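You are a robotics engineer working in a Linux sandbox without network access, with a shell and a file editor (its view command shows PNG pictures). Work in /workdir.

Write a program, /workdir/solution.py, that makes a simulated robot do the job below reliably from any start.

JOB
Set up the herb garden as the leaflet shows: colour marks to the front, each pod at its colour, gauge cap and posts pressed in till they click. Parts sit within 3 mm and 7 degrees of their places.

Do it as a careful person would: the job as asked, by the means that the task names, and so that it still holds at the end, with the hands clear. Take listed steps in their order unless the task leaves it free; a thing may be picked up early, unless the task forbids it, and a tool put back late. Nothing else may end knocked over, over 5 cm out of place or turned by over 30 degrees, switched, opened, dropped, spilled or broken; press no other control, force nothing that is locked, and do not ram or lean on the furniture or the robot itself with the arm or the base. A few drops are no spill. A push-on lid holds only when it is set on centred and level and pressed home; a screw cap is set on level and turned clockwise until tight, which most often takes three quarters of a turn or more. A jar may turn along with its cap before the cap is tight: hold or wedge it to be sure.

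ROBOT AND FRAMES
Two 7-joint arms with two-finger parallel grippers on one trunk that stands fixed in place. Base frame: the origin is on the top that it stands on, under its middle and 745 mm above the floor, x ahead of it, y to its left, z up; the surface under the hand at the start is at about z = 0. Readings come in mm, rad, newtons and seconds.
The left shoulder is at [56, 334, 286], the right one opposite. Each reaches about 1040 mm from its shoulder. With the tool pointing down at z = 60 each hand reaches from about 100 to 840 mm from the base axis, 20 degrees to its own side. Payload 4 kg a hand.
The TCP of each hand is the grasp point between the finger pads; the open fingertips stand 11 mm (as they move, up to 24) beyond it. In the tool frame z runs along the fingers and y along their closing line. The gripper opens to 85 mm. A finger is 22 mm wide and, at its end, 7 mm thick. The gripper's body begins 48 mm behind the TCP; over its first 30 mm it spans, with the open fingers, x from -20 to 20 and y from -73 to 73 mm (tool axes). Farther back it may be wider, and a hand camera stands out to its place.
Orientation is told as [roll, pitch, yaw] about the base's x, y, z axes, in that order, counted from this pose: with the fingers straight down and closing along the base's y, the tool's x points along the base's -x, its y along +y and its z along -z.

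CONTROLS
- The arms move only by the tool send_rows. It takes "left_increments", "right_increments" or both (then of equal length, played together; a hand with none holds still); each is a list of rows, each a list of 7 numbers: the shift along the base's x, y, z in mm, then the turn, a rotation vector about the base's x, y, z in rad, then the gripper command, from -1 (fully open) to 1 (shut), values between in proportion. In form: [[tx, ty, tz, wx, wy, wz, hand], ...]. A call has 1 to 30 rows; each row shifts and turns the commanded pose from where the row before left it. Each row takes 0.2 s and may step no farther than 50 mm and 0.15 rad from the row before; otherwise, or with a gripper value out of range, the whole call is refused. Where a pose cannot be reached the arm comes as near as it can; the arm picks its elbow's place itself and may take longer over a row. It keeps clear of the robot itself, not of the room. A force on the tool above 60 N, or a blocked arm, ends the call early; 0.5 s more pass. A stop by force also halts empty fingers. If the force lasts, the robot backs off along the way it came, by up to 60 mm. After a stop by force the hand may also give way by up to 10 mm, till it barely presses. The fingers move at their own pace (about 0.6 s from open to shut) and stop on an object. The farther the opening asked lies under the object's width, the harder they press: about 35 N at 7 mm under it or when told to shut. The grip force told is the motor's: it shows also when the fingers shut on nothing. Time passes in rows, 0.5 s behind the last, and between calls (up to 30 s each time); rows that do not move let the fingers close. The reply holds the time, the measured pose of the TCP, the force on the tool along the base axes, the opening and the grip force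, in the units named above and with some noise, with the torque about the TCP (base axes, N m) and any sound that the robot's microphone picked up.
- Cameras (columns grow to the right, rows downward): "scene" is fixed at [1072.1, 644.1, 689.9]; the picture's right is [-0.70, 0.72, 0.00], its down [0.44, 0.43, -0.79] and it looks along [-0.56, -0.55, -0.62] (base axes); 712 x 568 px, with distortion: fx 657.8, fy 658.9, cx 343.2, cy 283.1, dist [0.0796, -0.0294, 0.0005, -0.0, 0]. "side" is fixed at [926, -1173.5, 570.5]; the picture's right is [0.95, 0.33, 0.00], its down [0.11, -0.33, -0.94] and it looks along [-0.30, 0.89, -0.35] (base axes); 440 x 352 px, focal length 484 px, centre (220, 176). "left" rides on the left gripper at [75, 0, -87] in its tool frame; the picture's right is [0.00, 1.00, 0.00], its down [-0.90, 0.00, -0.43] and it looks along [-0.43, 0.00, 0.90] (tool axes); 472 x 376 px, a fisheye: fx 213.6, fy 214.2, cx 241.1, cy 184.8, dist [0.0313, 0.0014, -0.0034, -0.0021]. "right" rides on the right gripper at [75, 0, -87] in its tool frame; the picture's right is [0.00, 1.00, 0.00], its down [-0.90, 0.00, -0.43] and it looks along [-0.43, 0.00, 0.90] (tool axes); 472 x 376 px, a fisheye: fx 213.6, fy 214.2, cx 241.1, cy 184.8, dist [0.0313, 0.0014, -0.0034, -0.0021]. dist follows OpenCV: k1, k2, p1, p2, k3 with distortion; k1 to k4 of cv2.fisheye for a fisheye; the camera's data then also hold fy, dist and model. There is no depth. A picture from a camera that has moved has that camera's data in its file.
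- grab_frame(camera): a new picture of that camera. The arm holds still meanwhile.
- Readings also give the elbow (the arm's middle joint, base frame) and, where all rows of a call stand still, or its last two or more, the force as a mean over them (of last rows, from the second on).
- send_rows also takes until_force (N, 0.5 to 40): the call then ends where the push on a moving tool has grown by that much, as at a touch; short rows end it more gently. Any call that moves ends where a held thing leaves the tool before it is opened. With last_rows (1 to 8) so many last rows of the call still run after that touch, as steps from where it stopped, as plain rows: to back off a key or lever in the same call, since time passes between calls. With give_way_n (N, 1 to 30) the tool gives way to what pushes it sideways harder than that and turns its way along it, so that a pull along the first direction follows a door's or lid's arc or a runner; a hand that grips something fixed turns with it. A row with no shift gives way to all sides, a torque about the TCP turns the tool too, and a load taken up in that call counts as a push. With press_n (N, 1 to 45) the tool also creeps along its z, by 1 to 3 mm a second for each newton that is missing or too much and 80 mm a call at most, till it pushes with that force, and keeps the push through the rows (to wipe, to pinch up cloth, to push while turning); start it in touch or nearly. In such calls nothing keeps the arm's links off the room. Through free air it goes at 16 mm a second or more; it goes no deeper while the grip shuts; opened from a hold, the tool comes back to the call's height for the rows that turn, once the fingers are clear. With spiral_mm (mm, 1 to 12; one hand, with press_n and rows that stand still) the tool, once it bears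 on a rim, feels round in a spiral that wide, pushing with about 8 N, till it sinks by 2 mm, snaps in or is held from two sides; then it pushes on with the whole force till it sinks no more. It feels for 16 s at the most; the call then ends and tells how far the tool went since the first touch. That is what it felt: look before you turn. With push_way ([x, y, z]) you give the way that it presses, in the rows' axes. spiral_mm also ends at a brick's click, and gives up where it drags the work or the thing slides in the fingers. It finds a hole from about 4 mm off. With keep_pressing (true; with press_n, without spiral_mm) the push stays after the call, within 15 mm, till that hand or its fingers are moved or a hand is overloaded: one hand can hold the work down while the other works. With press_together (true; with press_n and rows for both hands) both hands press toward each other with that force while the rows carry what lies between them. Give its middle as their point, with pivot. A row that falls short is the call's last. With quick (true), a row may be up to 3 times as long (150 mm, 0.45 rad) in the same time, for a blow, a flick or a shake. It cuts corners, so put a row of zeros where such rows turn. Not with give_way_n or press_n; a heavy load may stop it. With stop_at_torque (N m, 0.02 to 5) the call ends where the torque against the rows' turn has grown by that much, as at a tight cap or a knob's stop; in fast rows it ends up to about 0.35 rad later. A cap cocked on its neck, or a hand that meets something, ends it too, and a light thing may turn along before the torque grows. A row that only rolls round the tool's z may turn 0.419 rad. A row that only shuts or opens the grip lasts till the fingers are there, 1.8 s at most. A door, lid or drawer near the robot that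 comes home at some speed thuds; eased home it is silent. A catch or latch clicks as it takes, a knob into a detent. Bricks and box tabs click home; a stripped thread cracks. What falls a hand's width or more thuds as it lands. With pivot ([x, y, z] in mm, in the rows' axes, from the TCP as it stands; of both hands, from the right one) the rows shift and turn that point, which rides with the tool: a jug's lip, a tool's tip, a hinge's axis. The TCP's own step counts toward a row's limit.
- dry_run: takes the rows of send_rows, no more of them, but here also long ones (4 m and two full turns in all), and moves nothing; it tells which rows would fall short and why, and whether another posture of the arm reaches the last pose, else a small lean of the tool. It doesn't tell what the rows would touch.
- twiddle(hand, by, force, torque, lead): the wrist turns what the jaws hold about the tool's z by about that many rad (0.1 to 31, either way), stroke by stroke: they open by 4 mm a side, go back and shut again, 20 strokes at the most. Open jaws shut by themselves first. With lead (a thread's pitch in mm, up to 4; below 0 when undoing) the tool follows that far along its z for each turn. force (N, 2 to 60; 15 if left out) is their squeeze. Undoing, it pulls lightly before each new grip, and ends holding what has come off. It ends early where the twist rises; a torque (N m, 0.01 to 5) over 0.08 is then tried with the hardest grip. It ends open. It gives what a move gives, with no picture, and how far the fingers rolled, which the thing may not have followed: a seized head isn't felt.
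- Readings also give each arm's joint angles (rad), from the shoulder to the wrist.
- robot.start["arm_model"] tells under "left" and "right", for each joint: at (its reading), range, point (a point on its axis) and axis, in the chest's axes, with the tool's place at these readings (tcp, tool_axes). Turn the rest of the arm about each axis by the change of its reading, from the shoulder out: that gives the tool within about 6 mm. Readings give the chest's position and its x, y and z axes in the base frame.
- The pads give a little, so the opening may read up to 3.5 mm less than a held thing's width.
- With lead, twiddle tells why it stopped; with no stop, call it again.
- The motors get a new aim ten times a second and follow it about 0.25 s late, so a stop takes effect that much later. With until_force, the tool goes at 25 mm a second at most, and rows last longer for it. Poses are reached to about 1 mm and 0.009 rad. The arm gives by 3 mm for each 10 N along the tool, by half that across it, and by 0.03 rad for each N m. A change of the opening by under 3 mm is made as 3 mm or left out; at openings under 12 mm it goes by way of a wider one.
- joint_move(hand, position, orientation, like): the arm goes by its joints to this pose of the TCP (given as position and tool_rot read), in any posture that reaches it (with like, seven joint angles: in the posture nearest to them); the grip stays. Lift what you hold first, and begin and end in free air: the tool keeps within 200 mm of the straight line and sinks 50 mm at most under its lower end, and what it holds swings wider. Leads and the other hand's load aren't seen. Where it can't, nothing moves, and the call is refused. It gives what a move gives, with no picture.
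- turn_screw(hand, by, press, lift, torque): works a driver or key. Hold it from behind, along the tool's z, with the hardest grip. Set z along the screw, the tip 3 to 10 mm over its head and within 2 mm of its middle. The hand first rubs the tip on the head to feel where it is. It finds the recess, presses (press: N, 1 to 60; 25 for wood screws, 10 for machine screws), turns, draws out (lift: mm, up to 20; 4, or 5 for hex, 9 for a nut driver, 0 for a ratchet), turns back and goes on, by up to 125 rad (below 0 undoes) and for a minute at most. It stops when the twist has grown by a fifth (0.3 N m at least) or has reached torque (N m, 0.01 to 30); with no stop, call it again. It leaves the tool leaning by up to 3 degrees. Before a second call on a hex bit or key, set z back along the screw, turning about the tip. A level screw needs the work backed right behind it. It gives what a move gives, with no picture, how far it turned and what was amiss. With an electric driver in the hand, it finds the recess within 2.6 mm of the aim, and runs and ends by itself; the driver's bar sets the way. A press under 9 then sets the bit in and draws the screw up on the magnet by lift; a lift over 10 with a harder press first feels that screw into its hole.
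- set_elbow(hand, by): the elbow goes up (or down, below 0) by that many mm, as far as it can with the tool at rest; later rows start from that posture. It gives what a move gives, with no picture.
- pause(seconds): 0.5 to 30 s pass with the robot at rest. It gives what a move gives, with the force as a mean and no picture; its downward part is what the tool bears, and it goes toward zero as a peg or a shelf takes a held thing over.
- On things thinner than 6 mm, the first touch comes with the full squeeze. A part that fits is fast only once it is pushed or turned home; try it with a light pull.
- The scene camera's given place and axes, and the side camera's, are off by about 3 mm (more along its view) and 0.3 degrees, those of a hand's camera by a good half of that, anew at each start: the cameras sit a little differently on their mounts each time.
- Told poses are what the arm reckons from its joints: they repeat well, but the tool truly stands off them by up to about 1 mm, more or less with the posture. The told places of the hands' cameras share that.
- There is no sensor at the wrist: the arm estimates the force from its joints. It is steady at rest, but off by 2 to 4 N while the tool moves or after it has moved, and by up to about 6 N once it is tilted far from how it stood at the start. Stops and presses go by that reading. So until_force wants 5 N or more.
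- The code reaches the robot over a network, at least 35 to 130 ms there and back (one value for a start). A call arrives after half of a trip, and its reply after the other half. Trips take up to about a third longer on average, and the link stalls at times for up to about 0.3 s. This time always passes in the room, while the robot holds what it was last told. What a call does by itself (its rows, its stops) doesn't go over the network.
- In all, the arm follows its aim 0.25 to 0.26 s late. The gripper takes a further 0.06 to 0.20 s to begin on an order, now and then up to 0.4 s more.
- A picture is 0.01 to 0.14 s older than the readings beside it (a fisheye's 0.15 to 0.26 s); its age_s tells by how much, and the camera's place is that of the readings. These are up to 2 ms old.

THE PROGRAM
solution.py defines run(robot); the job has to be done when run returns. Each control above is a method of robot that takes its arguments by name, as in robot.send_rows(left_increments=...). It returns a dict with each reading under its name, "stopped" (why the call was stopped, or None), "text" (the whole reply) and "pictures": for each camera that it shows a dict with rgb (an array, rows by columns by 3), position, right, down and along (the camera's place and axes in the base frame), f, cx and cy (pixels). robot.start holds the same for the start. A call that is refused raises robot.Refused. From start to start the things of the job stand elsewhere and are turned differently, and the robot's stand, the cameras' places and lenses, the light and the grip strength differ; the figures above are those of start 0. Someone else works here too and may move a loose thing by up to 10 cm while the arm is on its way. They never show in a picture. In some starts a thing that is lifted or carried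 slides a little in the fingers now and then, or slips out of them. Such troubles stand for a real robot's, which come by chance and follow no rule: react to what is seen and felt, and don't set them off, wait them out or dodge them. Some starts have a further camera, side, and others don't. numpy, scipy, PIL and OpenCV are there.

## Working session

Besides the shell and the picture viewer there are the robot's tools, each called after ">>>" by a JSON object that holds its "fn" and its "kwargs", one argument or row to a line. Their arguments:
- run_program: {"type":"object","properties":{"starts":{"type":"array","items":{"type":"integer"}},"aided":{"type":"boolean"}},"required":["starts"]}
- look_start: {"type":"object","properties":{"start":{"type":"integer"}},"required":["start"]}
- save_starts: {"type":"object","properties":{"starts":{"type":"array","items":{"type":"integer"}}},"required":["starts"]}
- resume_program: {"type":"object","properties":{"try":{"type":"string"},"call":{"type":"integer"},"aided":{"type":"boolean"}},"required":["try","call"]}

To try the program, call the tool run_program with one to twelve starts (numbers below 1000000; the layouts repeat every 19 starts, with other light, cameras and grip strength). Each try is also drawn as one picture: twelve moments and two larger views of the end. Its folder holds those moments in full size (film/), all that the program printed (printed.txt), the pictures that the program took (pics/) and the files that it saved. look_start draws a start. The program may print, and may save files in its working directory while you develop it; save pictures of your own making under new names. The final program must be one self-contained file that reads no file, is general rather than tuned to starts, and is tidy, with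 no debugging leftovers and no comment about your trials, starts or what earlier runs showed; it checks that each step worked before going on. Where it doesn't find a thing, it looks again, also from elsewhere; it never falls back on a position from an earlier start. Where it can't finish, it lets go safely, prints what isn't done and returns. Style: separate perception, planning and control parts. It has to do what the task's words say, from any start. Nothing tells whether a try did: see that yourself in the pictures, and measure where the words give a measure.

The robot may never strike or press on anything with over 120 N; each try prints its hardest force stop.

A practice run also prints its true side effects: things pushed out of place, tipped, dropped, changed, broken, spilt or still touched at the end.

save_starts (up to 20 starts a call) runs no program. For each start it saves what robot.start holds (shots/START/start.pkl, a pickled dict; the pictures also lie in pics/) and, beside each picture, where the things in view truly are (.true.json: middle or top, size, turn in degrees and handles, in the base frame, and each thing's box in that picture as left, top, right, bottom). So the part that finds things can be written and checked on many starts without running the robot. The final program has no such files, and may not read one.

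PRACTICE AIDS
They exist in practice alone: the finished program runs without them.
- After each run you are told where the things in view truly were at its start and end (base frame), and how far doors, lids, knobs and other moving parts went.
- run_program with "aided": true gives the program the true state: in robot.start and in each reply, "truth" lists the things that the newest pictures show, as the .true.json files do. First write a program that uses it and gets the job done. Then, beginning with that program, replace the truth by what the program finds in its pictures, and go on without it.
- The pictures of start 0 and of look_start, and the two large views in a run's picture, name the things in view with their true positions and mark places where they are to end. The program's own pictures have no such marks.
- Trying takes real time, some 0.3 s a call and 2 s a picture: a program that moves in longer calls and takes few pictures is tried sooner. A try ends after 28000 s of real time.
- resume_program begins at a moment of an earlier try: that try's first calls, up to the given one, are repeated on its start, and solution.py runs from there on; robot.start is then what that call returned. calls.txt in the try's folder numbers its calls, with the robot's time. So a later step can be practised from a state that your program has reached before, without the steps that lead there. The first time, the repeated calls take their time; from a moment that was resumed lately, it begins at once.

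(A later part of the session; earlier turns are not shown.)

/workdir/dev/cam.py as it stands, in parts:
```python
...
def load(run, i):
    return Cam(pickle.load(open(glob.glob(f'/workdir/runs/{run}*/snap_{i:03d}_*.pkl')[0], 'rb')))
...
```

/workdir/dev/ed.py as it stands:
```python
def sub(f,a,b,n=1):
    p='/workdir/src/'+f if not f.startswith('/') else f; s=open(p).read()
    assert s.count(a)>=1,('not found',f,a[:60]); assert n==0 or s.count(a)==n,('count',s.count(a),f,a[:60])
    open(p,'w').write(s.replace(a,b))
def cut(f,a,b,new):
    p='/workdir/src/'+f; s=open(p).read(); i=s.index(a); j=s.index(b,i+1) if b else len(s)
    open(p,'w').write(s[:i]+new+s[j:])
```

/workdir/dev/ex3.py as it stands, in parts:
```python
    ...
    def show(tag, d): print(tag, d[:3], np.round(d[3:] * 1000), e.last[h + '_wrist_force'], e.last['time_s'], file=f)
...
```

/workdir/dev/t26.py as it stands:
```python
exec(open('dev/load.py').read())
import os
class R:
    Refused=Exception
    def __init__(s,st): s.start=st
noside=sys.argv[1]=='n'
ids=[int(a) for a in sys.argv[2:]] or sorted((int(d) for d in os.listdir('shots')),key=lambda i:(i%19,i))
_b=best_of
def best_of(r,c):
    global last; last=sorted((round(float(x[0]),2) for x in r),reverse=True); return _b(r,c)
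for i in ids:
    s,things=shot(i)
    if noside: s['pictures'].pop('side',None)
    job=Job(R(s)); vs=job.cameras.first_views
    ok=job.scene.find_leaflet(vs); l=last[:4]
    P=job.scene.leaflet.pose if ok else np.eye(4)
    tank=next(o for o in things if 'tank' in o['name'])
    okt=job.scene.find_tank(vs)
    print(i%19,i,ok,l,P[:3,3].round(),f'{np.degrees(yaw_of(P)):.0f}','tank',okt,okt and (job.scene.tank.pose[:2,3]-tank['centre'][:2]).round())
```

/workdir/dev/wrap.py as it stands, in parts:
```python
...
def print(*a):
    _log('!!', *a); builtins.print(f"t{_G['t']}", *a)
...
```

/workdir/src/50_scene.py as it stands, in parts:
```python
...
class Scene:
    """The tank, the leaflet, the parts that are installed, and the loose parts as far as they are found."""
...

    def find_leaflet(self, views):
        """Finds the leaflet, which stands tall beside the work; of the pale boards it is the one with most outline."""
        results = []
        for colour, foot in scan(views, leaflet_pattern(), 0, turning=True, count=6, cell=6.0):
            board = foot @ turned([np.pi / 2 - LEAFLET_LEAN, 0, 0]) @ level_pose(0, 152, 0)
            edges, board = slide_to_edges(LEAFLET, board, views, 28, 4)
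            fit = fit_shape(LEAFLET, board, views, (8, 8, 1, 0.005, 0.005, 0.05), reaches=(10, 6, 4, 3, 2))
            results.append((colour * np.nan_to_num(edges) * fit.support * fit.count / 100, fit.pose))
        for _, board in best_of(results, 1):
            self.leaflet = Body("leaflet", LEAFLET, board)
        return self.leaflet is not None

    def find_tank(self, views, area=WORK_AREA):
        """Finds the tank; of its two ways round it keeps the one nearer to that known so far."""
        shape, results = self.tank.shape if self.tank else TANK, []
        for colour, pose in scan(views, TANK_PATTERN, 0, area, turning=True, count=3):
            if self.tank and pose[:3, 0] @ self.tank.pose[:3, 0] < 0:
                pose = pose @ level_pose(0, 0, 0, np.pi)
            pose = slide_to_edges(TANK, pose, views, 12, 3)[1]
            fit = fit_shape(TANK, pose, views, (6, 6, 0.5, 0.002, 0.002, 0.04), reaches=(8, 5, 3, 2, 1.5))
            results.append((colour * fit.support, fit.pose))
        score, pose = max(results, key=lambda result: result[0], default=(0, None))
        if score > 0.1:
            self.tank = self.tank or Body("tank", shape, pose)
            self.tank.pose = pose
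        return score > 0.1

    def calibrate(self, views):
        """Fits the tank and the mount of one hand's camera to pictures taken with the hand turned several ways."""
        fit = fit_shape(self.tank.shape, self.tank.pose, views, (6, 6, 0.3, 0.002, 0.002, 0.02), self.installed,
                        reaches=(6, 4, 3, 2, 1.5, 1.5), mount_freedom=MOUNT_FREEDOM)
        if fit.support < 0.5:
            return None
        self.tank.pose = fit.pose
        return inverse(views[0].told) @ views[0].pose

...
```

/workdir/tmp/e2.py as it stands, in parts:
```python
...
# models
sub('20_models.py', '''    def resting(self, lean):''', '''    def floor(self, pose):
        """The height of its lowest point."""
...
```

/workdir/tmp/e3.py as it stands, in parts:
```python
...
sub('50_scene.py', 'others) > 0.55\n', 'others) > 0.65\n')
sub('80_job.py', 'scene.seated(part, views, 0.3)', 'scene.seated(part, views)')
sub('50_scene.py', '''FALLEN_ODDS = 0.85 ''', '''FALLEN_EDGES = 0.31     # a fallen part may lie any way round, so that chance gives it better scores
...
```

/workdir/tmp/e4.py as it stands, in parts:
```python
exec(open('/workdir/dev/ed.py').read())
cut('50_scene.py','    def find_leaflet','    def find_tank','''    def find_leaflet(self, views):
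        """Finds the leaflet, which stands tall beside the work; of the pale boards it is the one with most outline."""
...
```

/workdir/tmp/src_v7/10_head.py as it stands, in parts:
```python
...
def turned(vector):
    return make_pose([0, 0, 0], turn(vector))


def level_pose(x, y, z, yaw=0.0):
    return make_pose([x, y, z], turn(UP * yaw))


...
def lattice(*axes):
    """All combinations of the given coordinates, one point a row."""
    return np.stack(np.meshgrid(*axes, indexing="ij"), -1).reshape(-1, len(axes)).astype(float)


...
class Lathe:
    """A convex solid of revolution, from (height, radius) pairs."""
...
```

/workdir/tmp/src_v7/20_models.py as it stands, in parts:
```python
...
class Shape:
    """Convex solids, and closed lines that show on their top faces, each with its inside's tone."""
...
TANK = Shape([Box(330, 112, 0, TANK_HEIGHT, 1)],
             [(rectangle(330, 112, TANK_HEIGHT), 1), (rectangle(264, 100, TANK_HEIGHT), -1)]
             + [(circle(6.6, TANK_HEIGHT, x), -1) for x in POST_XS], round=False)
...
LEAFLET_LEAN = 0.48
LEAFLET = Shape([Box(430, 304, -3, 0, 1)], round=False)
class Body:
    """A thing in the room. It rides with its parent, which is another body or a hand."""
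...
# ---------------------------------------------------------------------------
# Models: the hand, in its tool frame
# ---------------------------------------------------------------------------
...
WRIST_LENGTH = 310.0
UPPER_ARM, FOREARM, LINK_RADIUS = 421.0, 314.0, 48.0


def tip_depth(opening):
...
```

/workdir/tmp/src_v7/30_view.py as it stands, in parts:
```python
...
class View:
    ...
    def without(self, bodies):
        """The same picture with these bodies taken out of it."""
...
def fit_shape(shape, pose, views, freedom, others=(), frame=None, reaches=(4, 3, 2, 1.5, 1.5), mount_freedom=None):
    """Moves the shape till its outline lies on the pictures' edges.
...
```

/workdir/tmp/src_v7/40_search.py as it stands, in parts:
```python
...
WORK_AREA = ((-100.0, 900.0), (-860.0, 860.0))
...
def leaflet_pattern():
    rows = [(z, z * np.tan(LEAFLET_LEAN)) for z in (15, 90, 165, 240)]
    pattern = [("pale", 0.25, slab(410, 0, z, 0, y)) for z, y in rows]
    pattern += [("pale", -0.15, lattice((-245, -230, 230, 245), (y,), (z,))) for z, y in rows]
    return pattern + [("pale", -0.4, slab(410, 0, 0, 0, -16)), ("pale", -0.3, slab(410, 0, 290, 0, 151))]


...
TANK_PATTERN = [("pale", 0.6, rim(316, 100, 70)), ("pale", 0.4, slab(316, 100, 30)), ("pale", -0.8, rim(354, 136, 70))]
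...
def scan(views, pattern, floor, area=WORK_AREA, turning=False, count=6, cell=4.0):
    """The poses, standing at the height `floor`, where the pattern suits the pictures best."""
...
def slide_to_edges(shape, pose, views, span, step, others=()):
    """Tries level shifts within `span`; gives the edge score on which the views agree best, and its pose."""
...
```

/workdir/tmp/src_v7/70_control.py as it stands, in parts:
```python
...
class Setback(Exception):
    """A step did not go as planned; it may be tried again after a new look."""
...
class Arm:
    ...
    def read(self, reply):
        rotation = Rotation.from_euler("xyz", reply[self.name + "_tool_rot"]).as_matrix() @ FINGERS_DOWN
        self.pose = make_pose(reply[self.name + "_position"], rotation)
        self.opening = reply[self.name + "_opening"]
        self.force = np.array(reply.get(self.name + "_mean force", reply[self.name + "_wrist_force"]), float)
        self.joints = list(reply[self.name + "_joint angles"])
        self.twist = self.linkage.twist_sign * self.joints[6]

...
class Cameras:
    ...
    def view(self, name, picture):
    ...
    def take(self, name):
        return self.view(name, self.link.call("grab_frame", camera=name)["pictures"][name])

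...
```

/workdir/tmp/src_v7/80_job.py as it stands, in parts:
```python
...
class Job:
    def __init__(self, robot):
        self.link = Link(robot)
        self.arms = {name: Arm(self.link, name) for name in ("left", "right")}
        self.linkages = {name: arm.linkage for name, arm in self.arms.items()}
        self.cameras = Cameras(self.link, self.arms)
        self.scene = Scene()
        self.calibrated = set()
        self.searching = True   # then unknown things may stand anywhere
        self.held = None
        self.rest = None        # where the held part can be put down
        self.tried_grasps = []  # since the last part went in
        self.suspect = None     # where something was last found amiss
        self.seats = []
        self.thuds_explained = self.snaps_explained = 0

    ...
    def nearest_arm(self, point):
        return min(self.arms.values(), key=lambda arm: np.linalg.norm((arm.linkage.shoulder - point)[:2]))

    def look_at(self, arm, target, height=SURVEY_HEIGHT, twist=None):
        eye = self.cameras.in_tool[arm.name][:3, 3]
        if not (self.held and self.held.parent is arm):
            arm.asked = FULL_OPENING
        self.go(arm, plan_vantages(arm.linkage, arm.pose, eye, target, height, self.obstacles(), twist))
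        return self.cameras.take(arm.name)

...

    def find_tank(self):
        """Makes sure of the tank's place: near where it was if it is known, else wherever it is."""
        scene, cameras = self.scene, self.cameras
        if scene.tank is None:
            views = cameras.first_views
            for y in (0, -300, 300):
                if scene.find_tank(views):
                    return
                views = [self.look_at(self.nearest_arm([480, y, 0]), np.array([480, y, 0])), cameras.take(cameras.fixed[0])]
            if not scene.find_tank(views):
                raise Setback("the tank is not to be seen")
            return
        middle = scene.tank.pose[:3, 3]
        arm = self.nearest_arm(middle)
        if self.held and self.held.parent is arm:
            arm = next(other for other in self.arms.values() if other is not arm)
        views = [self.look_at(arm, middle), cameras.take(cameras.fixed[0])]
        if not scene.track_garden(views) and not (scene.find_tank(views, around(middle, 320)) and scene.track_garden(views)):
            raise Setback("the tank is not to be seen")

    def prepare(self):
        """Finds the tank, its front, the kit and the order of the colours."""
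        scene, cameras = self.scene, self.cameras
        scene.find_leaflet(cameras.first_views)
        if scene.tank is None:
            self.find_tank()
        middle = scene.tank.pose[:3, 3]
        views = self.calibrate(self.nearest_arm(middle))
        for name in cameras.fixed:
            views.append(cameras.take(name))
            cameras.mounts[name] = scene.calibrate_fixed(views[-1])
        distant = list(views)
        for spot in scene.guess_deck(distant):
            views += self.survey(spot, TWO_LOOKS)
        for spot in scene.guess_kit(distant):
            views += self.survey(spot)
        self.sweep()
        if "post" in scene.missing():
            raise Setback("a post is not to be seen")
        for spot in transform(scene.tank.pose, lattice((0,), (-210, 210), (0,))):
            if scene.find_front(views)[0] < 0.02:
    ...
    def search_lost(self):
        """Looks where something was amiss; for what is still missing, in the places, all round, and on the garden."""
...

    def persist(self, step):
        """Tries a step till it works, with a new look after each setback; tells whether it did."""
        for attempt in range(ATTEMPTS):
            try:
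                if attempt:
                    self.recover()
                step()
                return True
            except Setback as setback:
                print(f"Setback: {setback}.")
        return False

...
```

```bash
cd /workdir && cat > tmp/e5.py <<'EOF'
exec(open('/workdir/dev/ed.py').read())
sub('20_models.py','''UPPER_ARM, FOREARM, LINK_RADIUS = 421.0, 314.0, 48.0
''','''UPPER_ARM, FOREARM, LINK_RADIUS = 421.0, 314.0, 48.0
ARM_FOOT = Shape([Lathe((0, LINK_RADIUS), (330, LINK_RADIUS))])
''')
sub('20_models.py','# Models: the hand, in its tool frame','# Models: the arm, and the hand in its tool frame')
cut('50_scene.py','    def find_leaflet','    def calibrate(','''    def find_leaflet(self, views):
        """Finds the leaflet, which stands tall beside the work: the pale board with the most outline to show."""
        results = []
        for colour, foot in scan(views, leaflet_pattern(), 0, turning=True, count=6, cell=6.0):
            boards = [foot @ turned([np.pi / 2 - LEAFLET_LEAN, 0, 0]) @ level_pose(x, 152, 0) for x in (0, -56, 56)]
            for edges, board in best_of([slide_to_edges(LEAFLET, board, views, 28, 4) for board in boards], 2):
                fit = fit_shape(LEAFLET, board, views, (8, 8, 1, 0.005, 0.005, 0.05), reaches=(10, 6, 4, 3, 2))
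                results.append((colour * edges * fit.support * fit.count / 100, fit.pose))
        for _, board in best_of(results, 1):
            self.leaflet = Body("leaflet", LEAFLET, board)
        return self.leaflet is not None

    def find_tank(self, views, area=WORK_AREA):
        """Finds the tank; of its two ways round it keeps the one nearer to that known so far."""
        results = []
        for colour, pose in scan(views, TANK_PATTERN, 0, area, turning=True, count=3):
            if self.tank and pose[:3, 0] @ self.tank.pose[:3, 0] < 0:
                pose = pose @ level_pose(0, 0, 0, np.pi)
            pose = slide_to_edges(TANK, pose, views, 12, 3)[1]
            fit = fit_shape(TANK, pose, views, (6, 6, 0.5, 0.002, 0.002, 0.04), reaches=(8, 5, 3, 2, 1.5))
            results.append((colour * fit.support * min(fit.count / 700, 1), fit.pose))
        for _, pose in best_of(results, 1):
            self.tank = self.tank or Body("tank", TANK, pose)
            self.tank.pose = pose
            return True
        return False

''')
cut('80_job.py','    def find_tank(self):','        middle = scene.tank.pose[:3, 3]\n        arm = self.nearest_arm(middle)','''    def without_arms(self, views):
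        """The views without the feet of the arms, which from afar look like the garden's pale parts."""
        feet = [Body("arm", ARM_FOOT, level_pose(*linkage.shoulder[:2], 0)) for linkage in self.linkages.values()]
        return [view.without(feet) for view in views]

    def discover(self):
        """Finds the leaflet and the tank wherever they are: in the first pictures or else from further places."""
        scene, cameras = self.scene, self.cameras
        views, cameras.first_views, scene.tank = self.without_arms(cameras.first_views), [], None
        spots = list(lattice((480,), (0, -300, 300), (0,)))
        while not (views and all([scene.find_leaflet(views), scene.find_tank(views)])) and spots:
            spot = spots.pop(0)
            views += self.without_arms([self.look_at(self.nearest_arm(spot), spot), cameras.take(cameras.fixed[0])])
        if scene.tank is None:
            raise Setback("the tank is not to be seen")
        return views

    def follow_tank(self):
        """Makes sure of the tank's place, at or near where it was."""
        scene, cameras = self.scene, self.cameras
''')
sub('80_job.py','''        scene.find_leaflet(cameras.first_views)
        if scene.tank is None:
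            self.find_tank()
        middle = scene.tank.pose[:3, 3]
        views = self.calibrate(self.nearest_arm(middle))
''','''        earlier = self.discover()
        views = self.calibrate(self.nearest_arm(scene.tank.middle))
''')
sub('80_job.py','''        distant = list(views)
''','''        distant = self.without_arms(views)
        scene.find_leaflet(earlier + distant)
''')
cut('80_job.py','        self.searching = True\n        try:','    def persist','''        if self.seats:
            self.searching = True
            try:
                with suppress(Setback):
                    self.follow_tank()
                if self.held is None:
                    self.search_lost()
            finally:
                self.searching = False

''')
EOF
python tmp/e5.py
sed -i 's/vs=job.cameras.first_views/vs=job.without_arms(job.cameras.first_views)/; s/ok=job.scene.find_leaflet(vs); l=last\[:4\]/ok=job.scene.find_leaflet(vs); l=last[:3]/; s/okt=job.scene.find_tank(vs)/okt=job.scene.find_tank(vs); lt=last/; s/,.tank.,okt,/,lt,/' dev/t26.py
(python dev/t26.py s > tmp/o1.txt &  python dev/t26.py n > tmp/o2.txt; wait); paste -d'|' tmp/o1.txt <(cut -d' ' -f3- tmp/o2.txt) | sed -E 's/ +/ /g; s/\[ /[/g; s/True//g; s/0\././g'
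```

```text
0 0  [.65, .34, .06] [222. 27. 134.] 81 [.49, .03, .02] [1. -3.]| [.62, .39, .06] [222. 27. 134.] 81 [.53, .06, .05] [1. -3.]
0 19  [.44, .21, .06] [215. 31. 135.] 81 [.5, .13, .12] [-2. -2.]| [.41, .23, .22] [217. 3. 136.] 80 [.6, .16, .12] [-2. -1.]
1 1  [.98, .65, .15] [182. 17. 134.] 89 [.51, .16, .13] [-. .]| [.6, .34, .08] [182. 17. 134.] 89 [.52, .34, .13] [-. .]
1 20  [.65, .49, .06] [18. 1. 136.] 89 [.44, .27, .12] [-3. -.]| [.62, .45, .45] [18. 23. 136.] 89 [.5, .12, .09] [. 8.]
2 2  [1.07, .64, .04] [216. -48. 135.] 86 [.56, .2, .14] [-2. -.]| [.83, .63, .08] [217. -48. 135.] 86 [.56, .19, .04] [-2. -1.]
2 21  [.46, .37, .07] [214. -46. 136.] 87 [.37, .21, .16] [-1. 2.]| [.33, .23, .05] [216. -55. 135.] 86 [.45, .24, .18] [1. .]
3 3  [.74, .5] [241. -9. 135.] 84 [.62, .26, .2] [-1. -2.]| [.68, .47, .06] [241. -9. 135.] 84 [.74, .1, .09] [-1. -3.]
3 22  [.71, .29, .04] [242. -2. 135.] 84 [.44, .28, .05] [-1. -.]| [.46, .34, .29] [242. -2. 135.] 84 [.49, .1, .09] [-2. -1.]
3 41  [.43, .36, .09] [238. -14. 136.] 84 [.39, .16, .15] [-5. -3.]| [.35, .22, .06] [241. -13. 135.] 84 [.41, .19, .17] [-1. -2.]
4 4  [.57, .35] [236. 49. 135.] 86 [.4, .11, .07] [-2. 1.]| [.56, .27, .11] [235. 38. 135.] 86 [.46, .34, .06] [-2. .]
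4 23  [.61, .3, .13] [236. 38. 135.] 84 [.54, .15, .12] [-. -1.]| [.43, .19, .18] [238. 38. 135.] 86 [.56, .15, .14] [-1. -1.]
5 5  [.81, .51, .03] [211. 57. 135.] 89 [.38, .22, .12] [. 2.]| [.62, .56, .03] [211. 65. 135.] 89 [.47, .11, .1] [. 2.]
5 24  [.46, .33, .09] [212. 53. 135.] 89 [.38, .14, .09] [2. -2.]| [.41, .21, .03] [213. 62. 135.] 90 [.33, .14, .12] [4. -1.]
6 6  [.58, .4, .07] [224. -3. 135.] 90 [.48, .14, .12] [1. -2.]| [.6, .45, .07] [224. 6. 135.] 91 [.55, .09, .07] [1. -1.]
6 25  [.61, .43, .14] [22. -2. 136.] 91 [.67, .31, .07] [-1. -1.]| [.59, .36, .29] [22. -2. 137.] 91 [.67, .31, .1] [-1. -.]
7 7  [.69, .43, .09] [22. 23. 135.] 91 [.39, .22, .07] [-3. 1.]| [.64, .48, .09] [22. 23. 135.] 91 [.37, .29, .09] [5. -8.]
7 26  [.41, .16, .06] [223. 37. 135.] 93 [.36, .22, .14] [1. .]| [.44, .21, .13] [223. 38. 135.] 93 [.42, .25, .13] [1. .]
8 8  [.83, .51, .04] [253. -34. 136.] 90 [.6, .03, .03] [-1. -1.]| [.63, .44, .1] [253. -34. 136.] 91 [.62, .38, .27] [-1. -1.]
8 27  [.61, .33, .05] [248. -46. 135.] 90 [.65, .33, .31] [-4. -3.]| [.51, .16, .1] [246. -46. 135.] 89 [.69, .32, .12] [-4. -3.]
9 9  [.72, .5, .04] [219. 33. 134.] 79 [.52, .13, .04] [-1. -3.]| [.47, .28, .04] [219. 33. 134.] 79 [.54, .1, .1] [-1. -2.]
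9 28  [.45, .44, .02] [217. 45. 136.] 77 [.49, .29, .07] [-4. 3.]| [.38, .26, .04] [217. 45. 136.] 77 [.58, .11, .07] [-5. 3.]
10 10  [.46, .31, .08] [238. -31. 135.] 87 [.47, .1, .09] [. 1.]| [.27, .23, .14] [238. -29. 135.] 86 [.48, .27, .17] [. 1.]
10 29  [.38, .28, .06] [241. -24. 134.] 86 [.24, .07, .06] [-2. 2.]| [.26, .13, .12] [24. -36. 134.] 86 [.21, .07, .07] [2. 3.]
11 11  [.65, .39, .19] [22. 39. 135.] 90 [.43, .15, .1] [-1. -1.]| [.75, .38, .2] [22. 39. 135.] 90 [.5, .13, .13] [-2. -1.]
11 30  [.68, .25, .07] [222. 46. 136.] 90 [.48, .13, .12] [-1. -.]| [.53, .19, .14] [22. 45. 135.] 89 [.57, .14, .13] [-. -1.]
12 12  [.61, .32] [231. 22. 136.] 93 [.58, .15, .15] [-1. -2.]| [.67, .47, .06] [23. 23. 136.] 93 [.7, .11, .06] [-1. -3.]
12 31  [.48, .34, .06] [231. 17. 135.] 93 [.55, .13, .07] [. -1.]| [.51, .26, .17] [228. 14. 136.] 92 [.6, .09, .08] [-. -1.]
13 13  [.62, .33, .14] [217. -21. 135.] 90 [.42, .12, .12] [1. -2.]| [.51, .41, .09] [214. -24. 135.] 90 [.42, .21, .1] [2. -2.]
13 32  [.46, .26, .08] [221. -24. 134.] 90 [.45, .15, .12] [4. -1.]| [.43, .36, .09] [217. -19. 134.] 91 [.42, .2, .13] [4. -2.]
14 14  [1.05, .56, .07] [233. 44. 135.] 92 [.3, .17, .15] [1. -3.]| [.82, .48, .08] [232. 44. 134.] 92 [.38, .08, .08] [1. 1.]
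14 33  [.44, .26, .07] [231. 43. 135.] 92 [.44, .13, .09] [-1. -.]| [.49, .28, .12] [231. 54. 136.] 92 [.37, .19, .18] [-2. 4.]
15 15  [.64, .32] [214. -6. 135.] 87 [.45, .15, .09] [-1. -4.]| [.52, .29, .15] [214. -6. 135.] 87 [.57, .26, .1] [-1. -.]
15 34  [.58, .36, .23] [215. -67. 135.] 87 [.35, .15, .1] [2. -2.]| [.45, .31, .08] [215. -67. 135.] 87 [.42, .26, .09] [3. -2.]
16 16  [.61, .47] [218. -79. 135.] 52 [.53, .14, .13] [-. -1.]| [.54, .36, .03] [218. -8. 135.] 51 [.64, .17, .1] [-. -.]
16 35  [.73, .62, .03] [221. -8. 135.] 52 [.41, .04, .04] [-. -1.]| [.71, .51, .09] [222. -8. 135.] 52 [.44, .17, .12] [-. -1.]
17 17  [.51, .34, .33] [213. 4. 136.] 98 [.53, .22, .08] [-1. 3.]| [.4, .26, .13] [213. 4. 136.] 98 [.61, .16, .11] [-1. 3.]
17 36  [.74, .35, .05] [218. 39. 133.] 98 [.58, .07, .06] [1. -1.]| [.55, .44, .36] [219. 32. 134.] 98 [.64, .05, .04] [1. -1.]
18 18  [.46, .31] [21. -2. 135.] 96 [.47, .14, .13] [-1. -3.]| [.36, .2, .18] [21. -2. 136.] 96 [.56, .23, .14] [-1. -3.]
18 37  [.82, .47, .12] [212. -3. 136.] 97 [.64, .14, .14] [-1. -1.]| [.85, .61, .3] [21. 9. 136.] 97 [.77, .32, .14] [-1. -1.]
```

```bash
cd /workdir && cat > tmp/e6.py <<'EOF'
exec(open('/workdir/dev/ed.py').read())
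cut('80_job.py','        spots = list(lattice((480,)','    def follow_tank','''        if not (scene.find_leaflet(views) and scene.find_tank(views)):
            for spot in lattice((480,), (0, -300, 300), (0,)):
                with suppress(NoWay):
                    views += self.without_arms([self.look_at(self.nearest_arm(spot), spot), cameras.take(cameras.fixed[0])])
            scene.find_leaflet(views)
            if not scene.find_tank(views):
                raise Setback("the tank is not to be seen")
        return views

''')
EOF
python tmp/e6.py && python - <<'EOF'
exec(open('/workdir/dev/load.py').read())
s=Scene(); print(s.find_leaflet([]), s.find_tank([]))
EOF
grep -n "find_tank\|first_views" src/*.py; cat dev/cfg.json; dev/build.sh dev/wrap.py
```

```text
False False
src/50_scene.py:81:    def find_tank(self, views, area=WORK_AREA):
src/70_control.py:176:        self.first_views = [self.view(name, picture) for name, picture in pictures.items()]
src/80_job.py:155:        views, cameras.first_views, scene.tank = self.without_arms(cameras.first_views), [], None
src/80_job.py:156:        if not (scene.find_leaflet(views) and scene.find_tank(views)):
src/80_job.py:161:            if not scene.find_tank(views):
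src/80_job.py:173:        if not scene.track_garden(views) and not (scene.find_tank(views, around(middle, 320)) and scene.track_garden(views)):
{}
2400 solution.py
```

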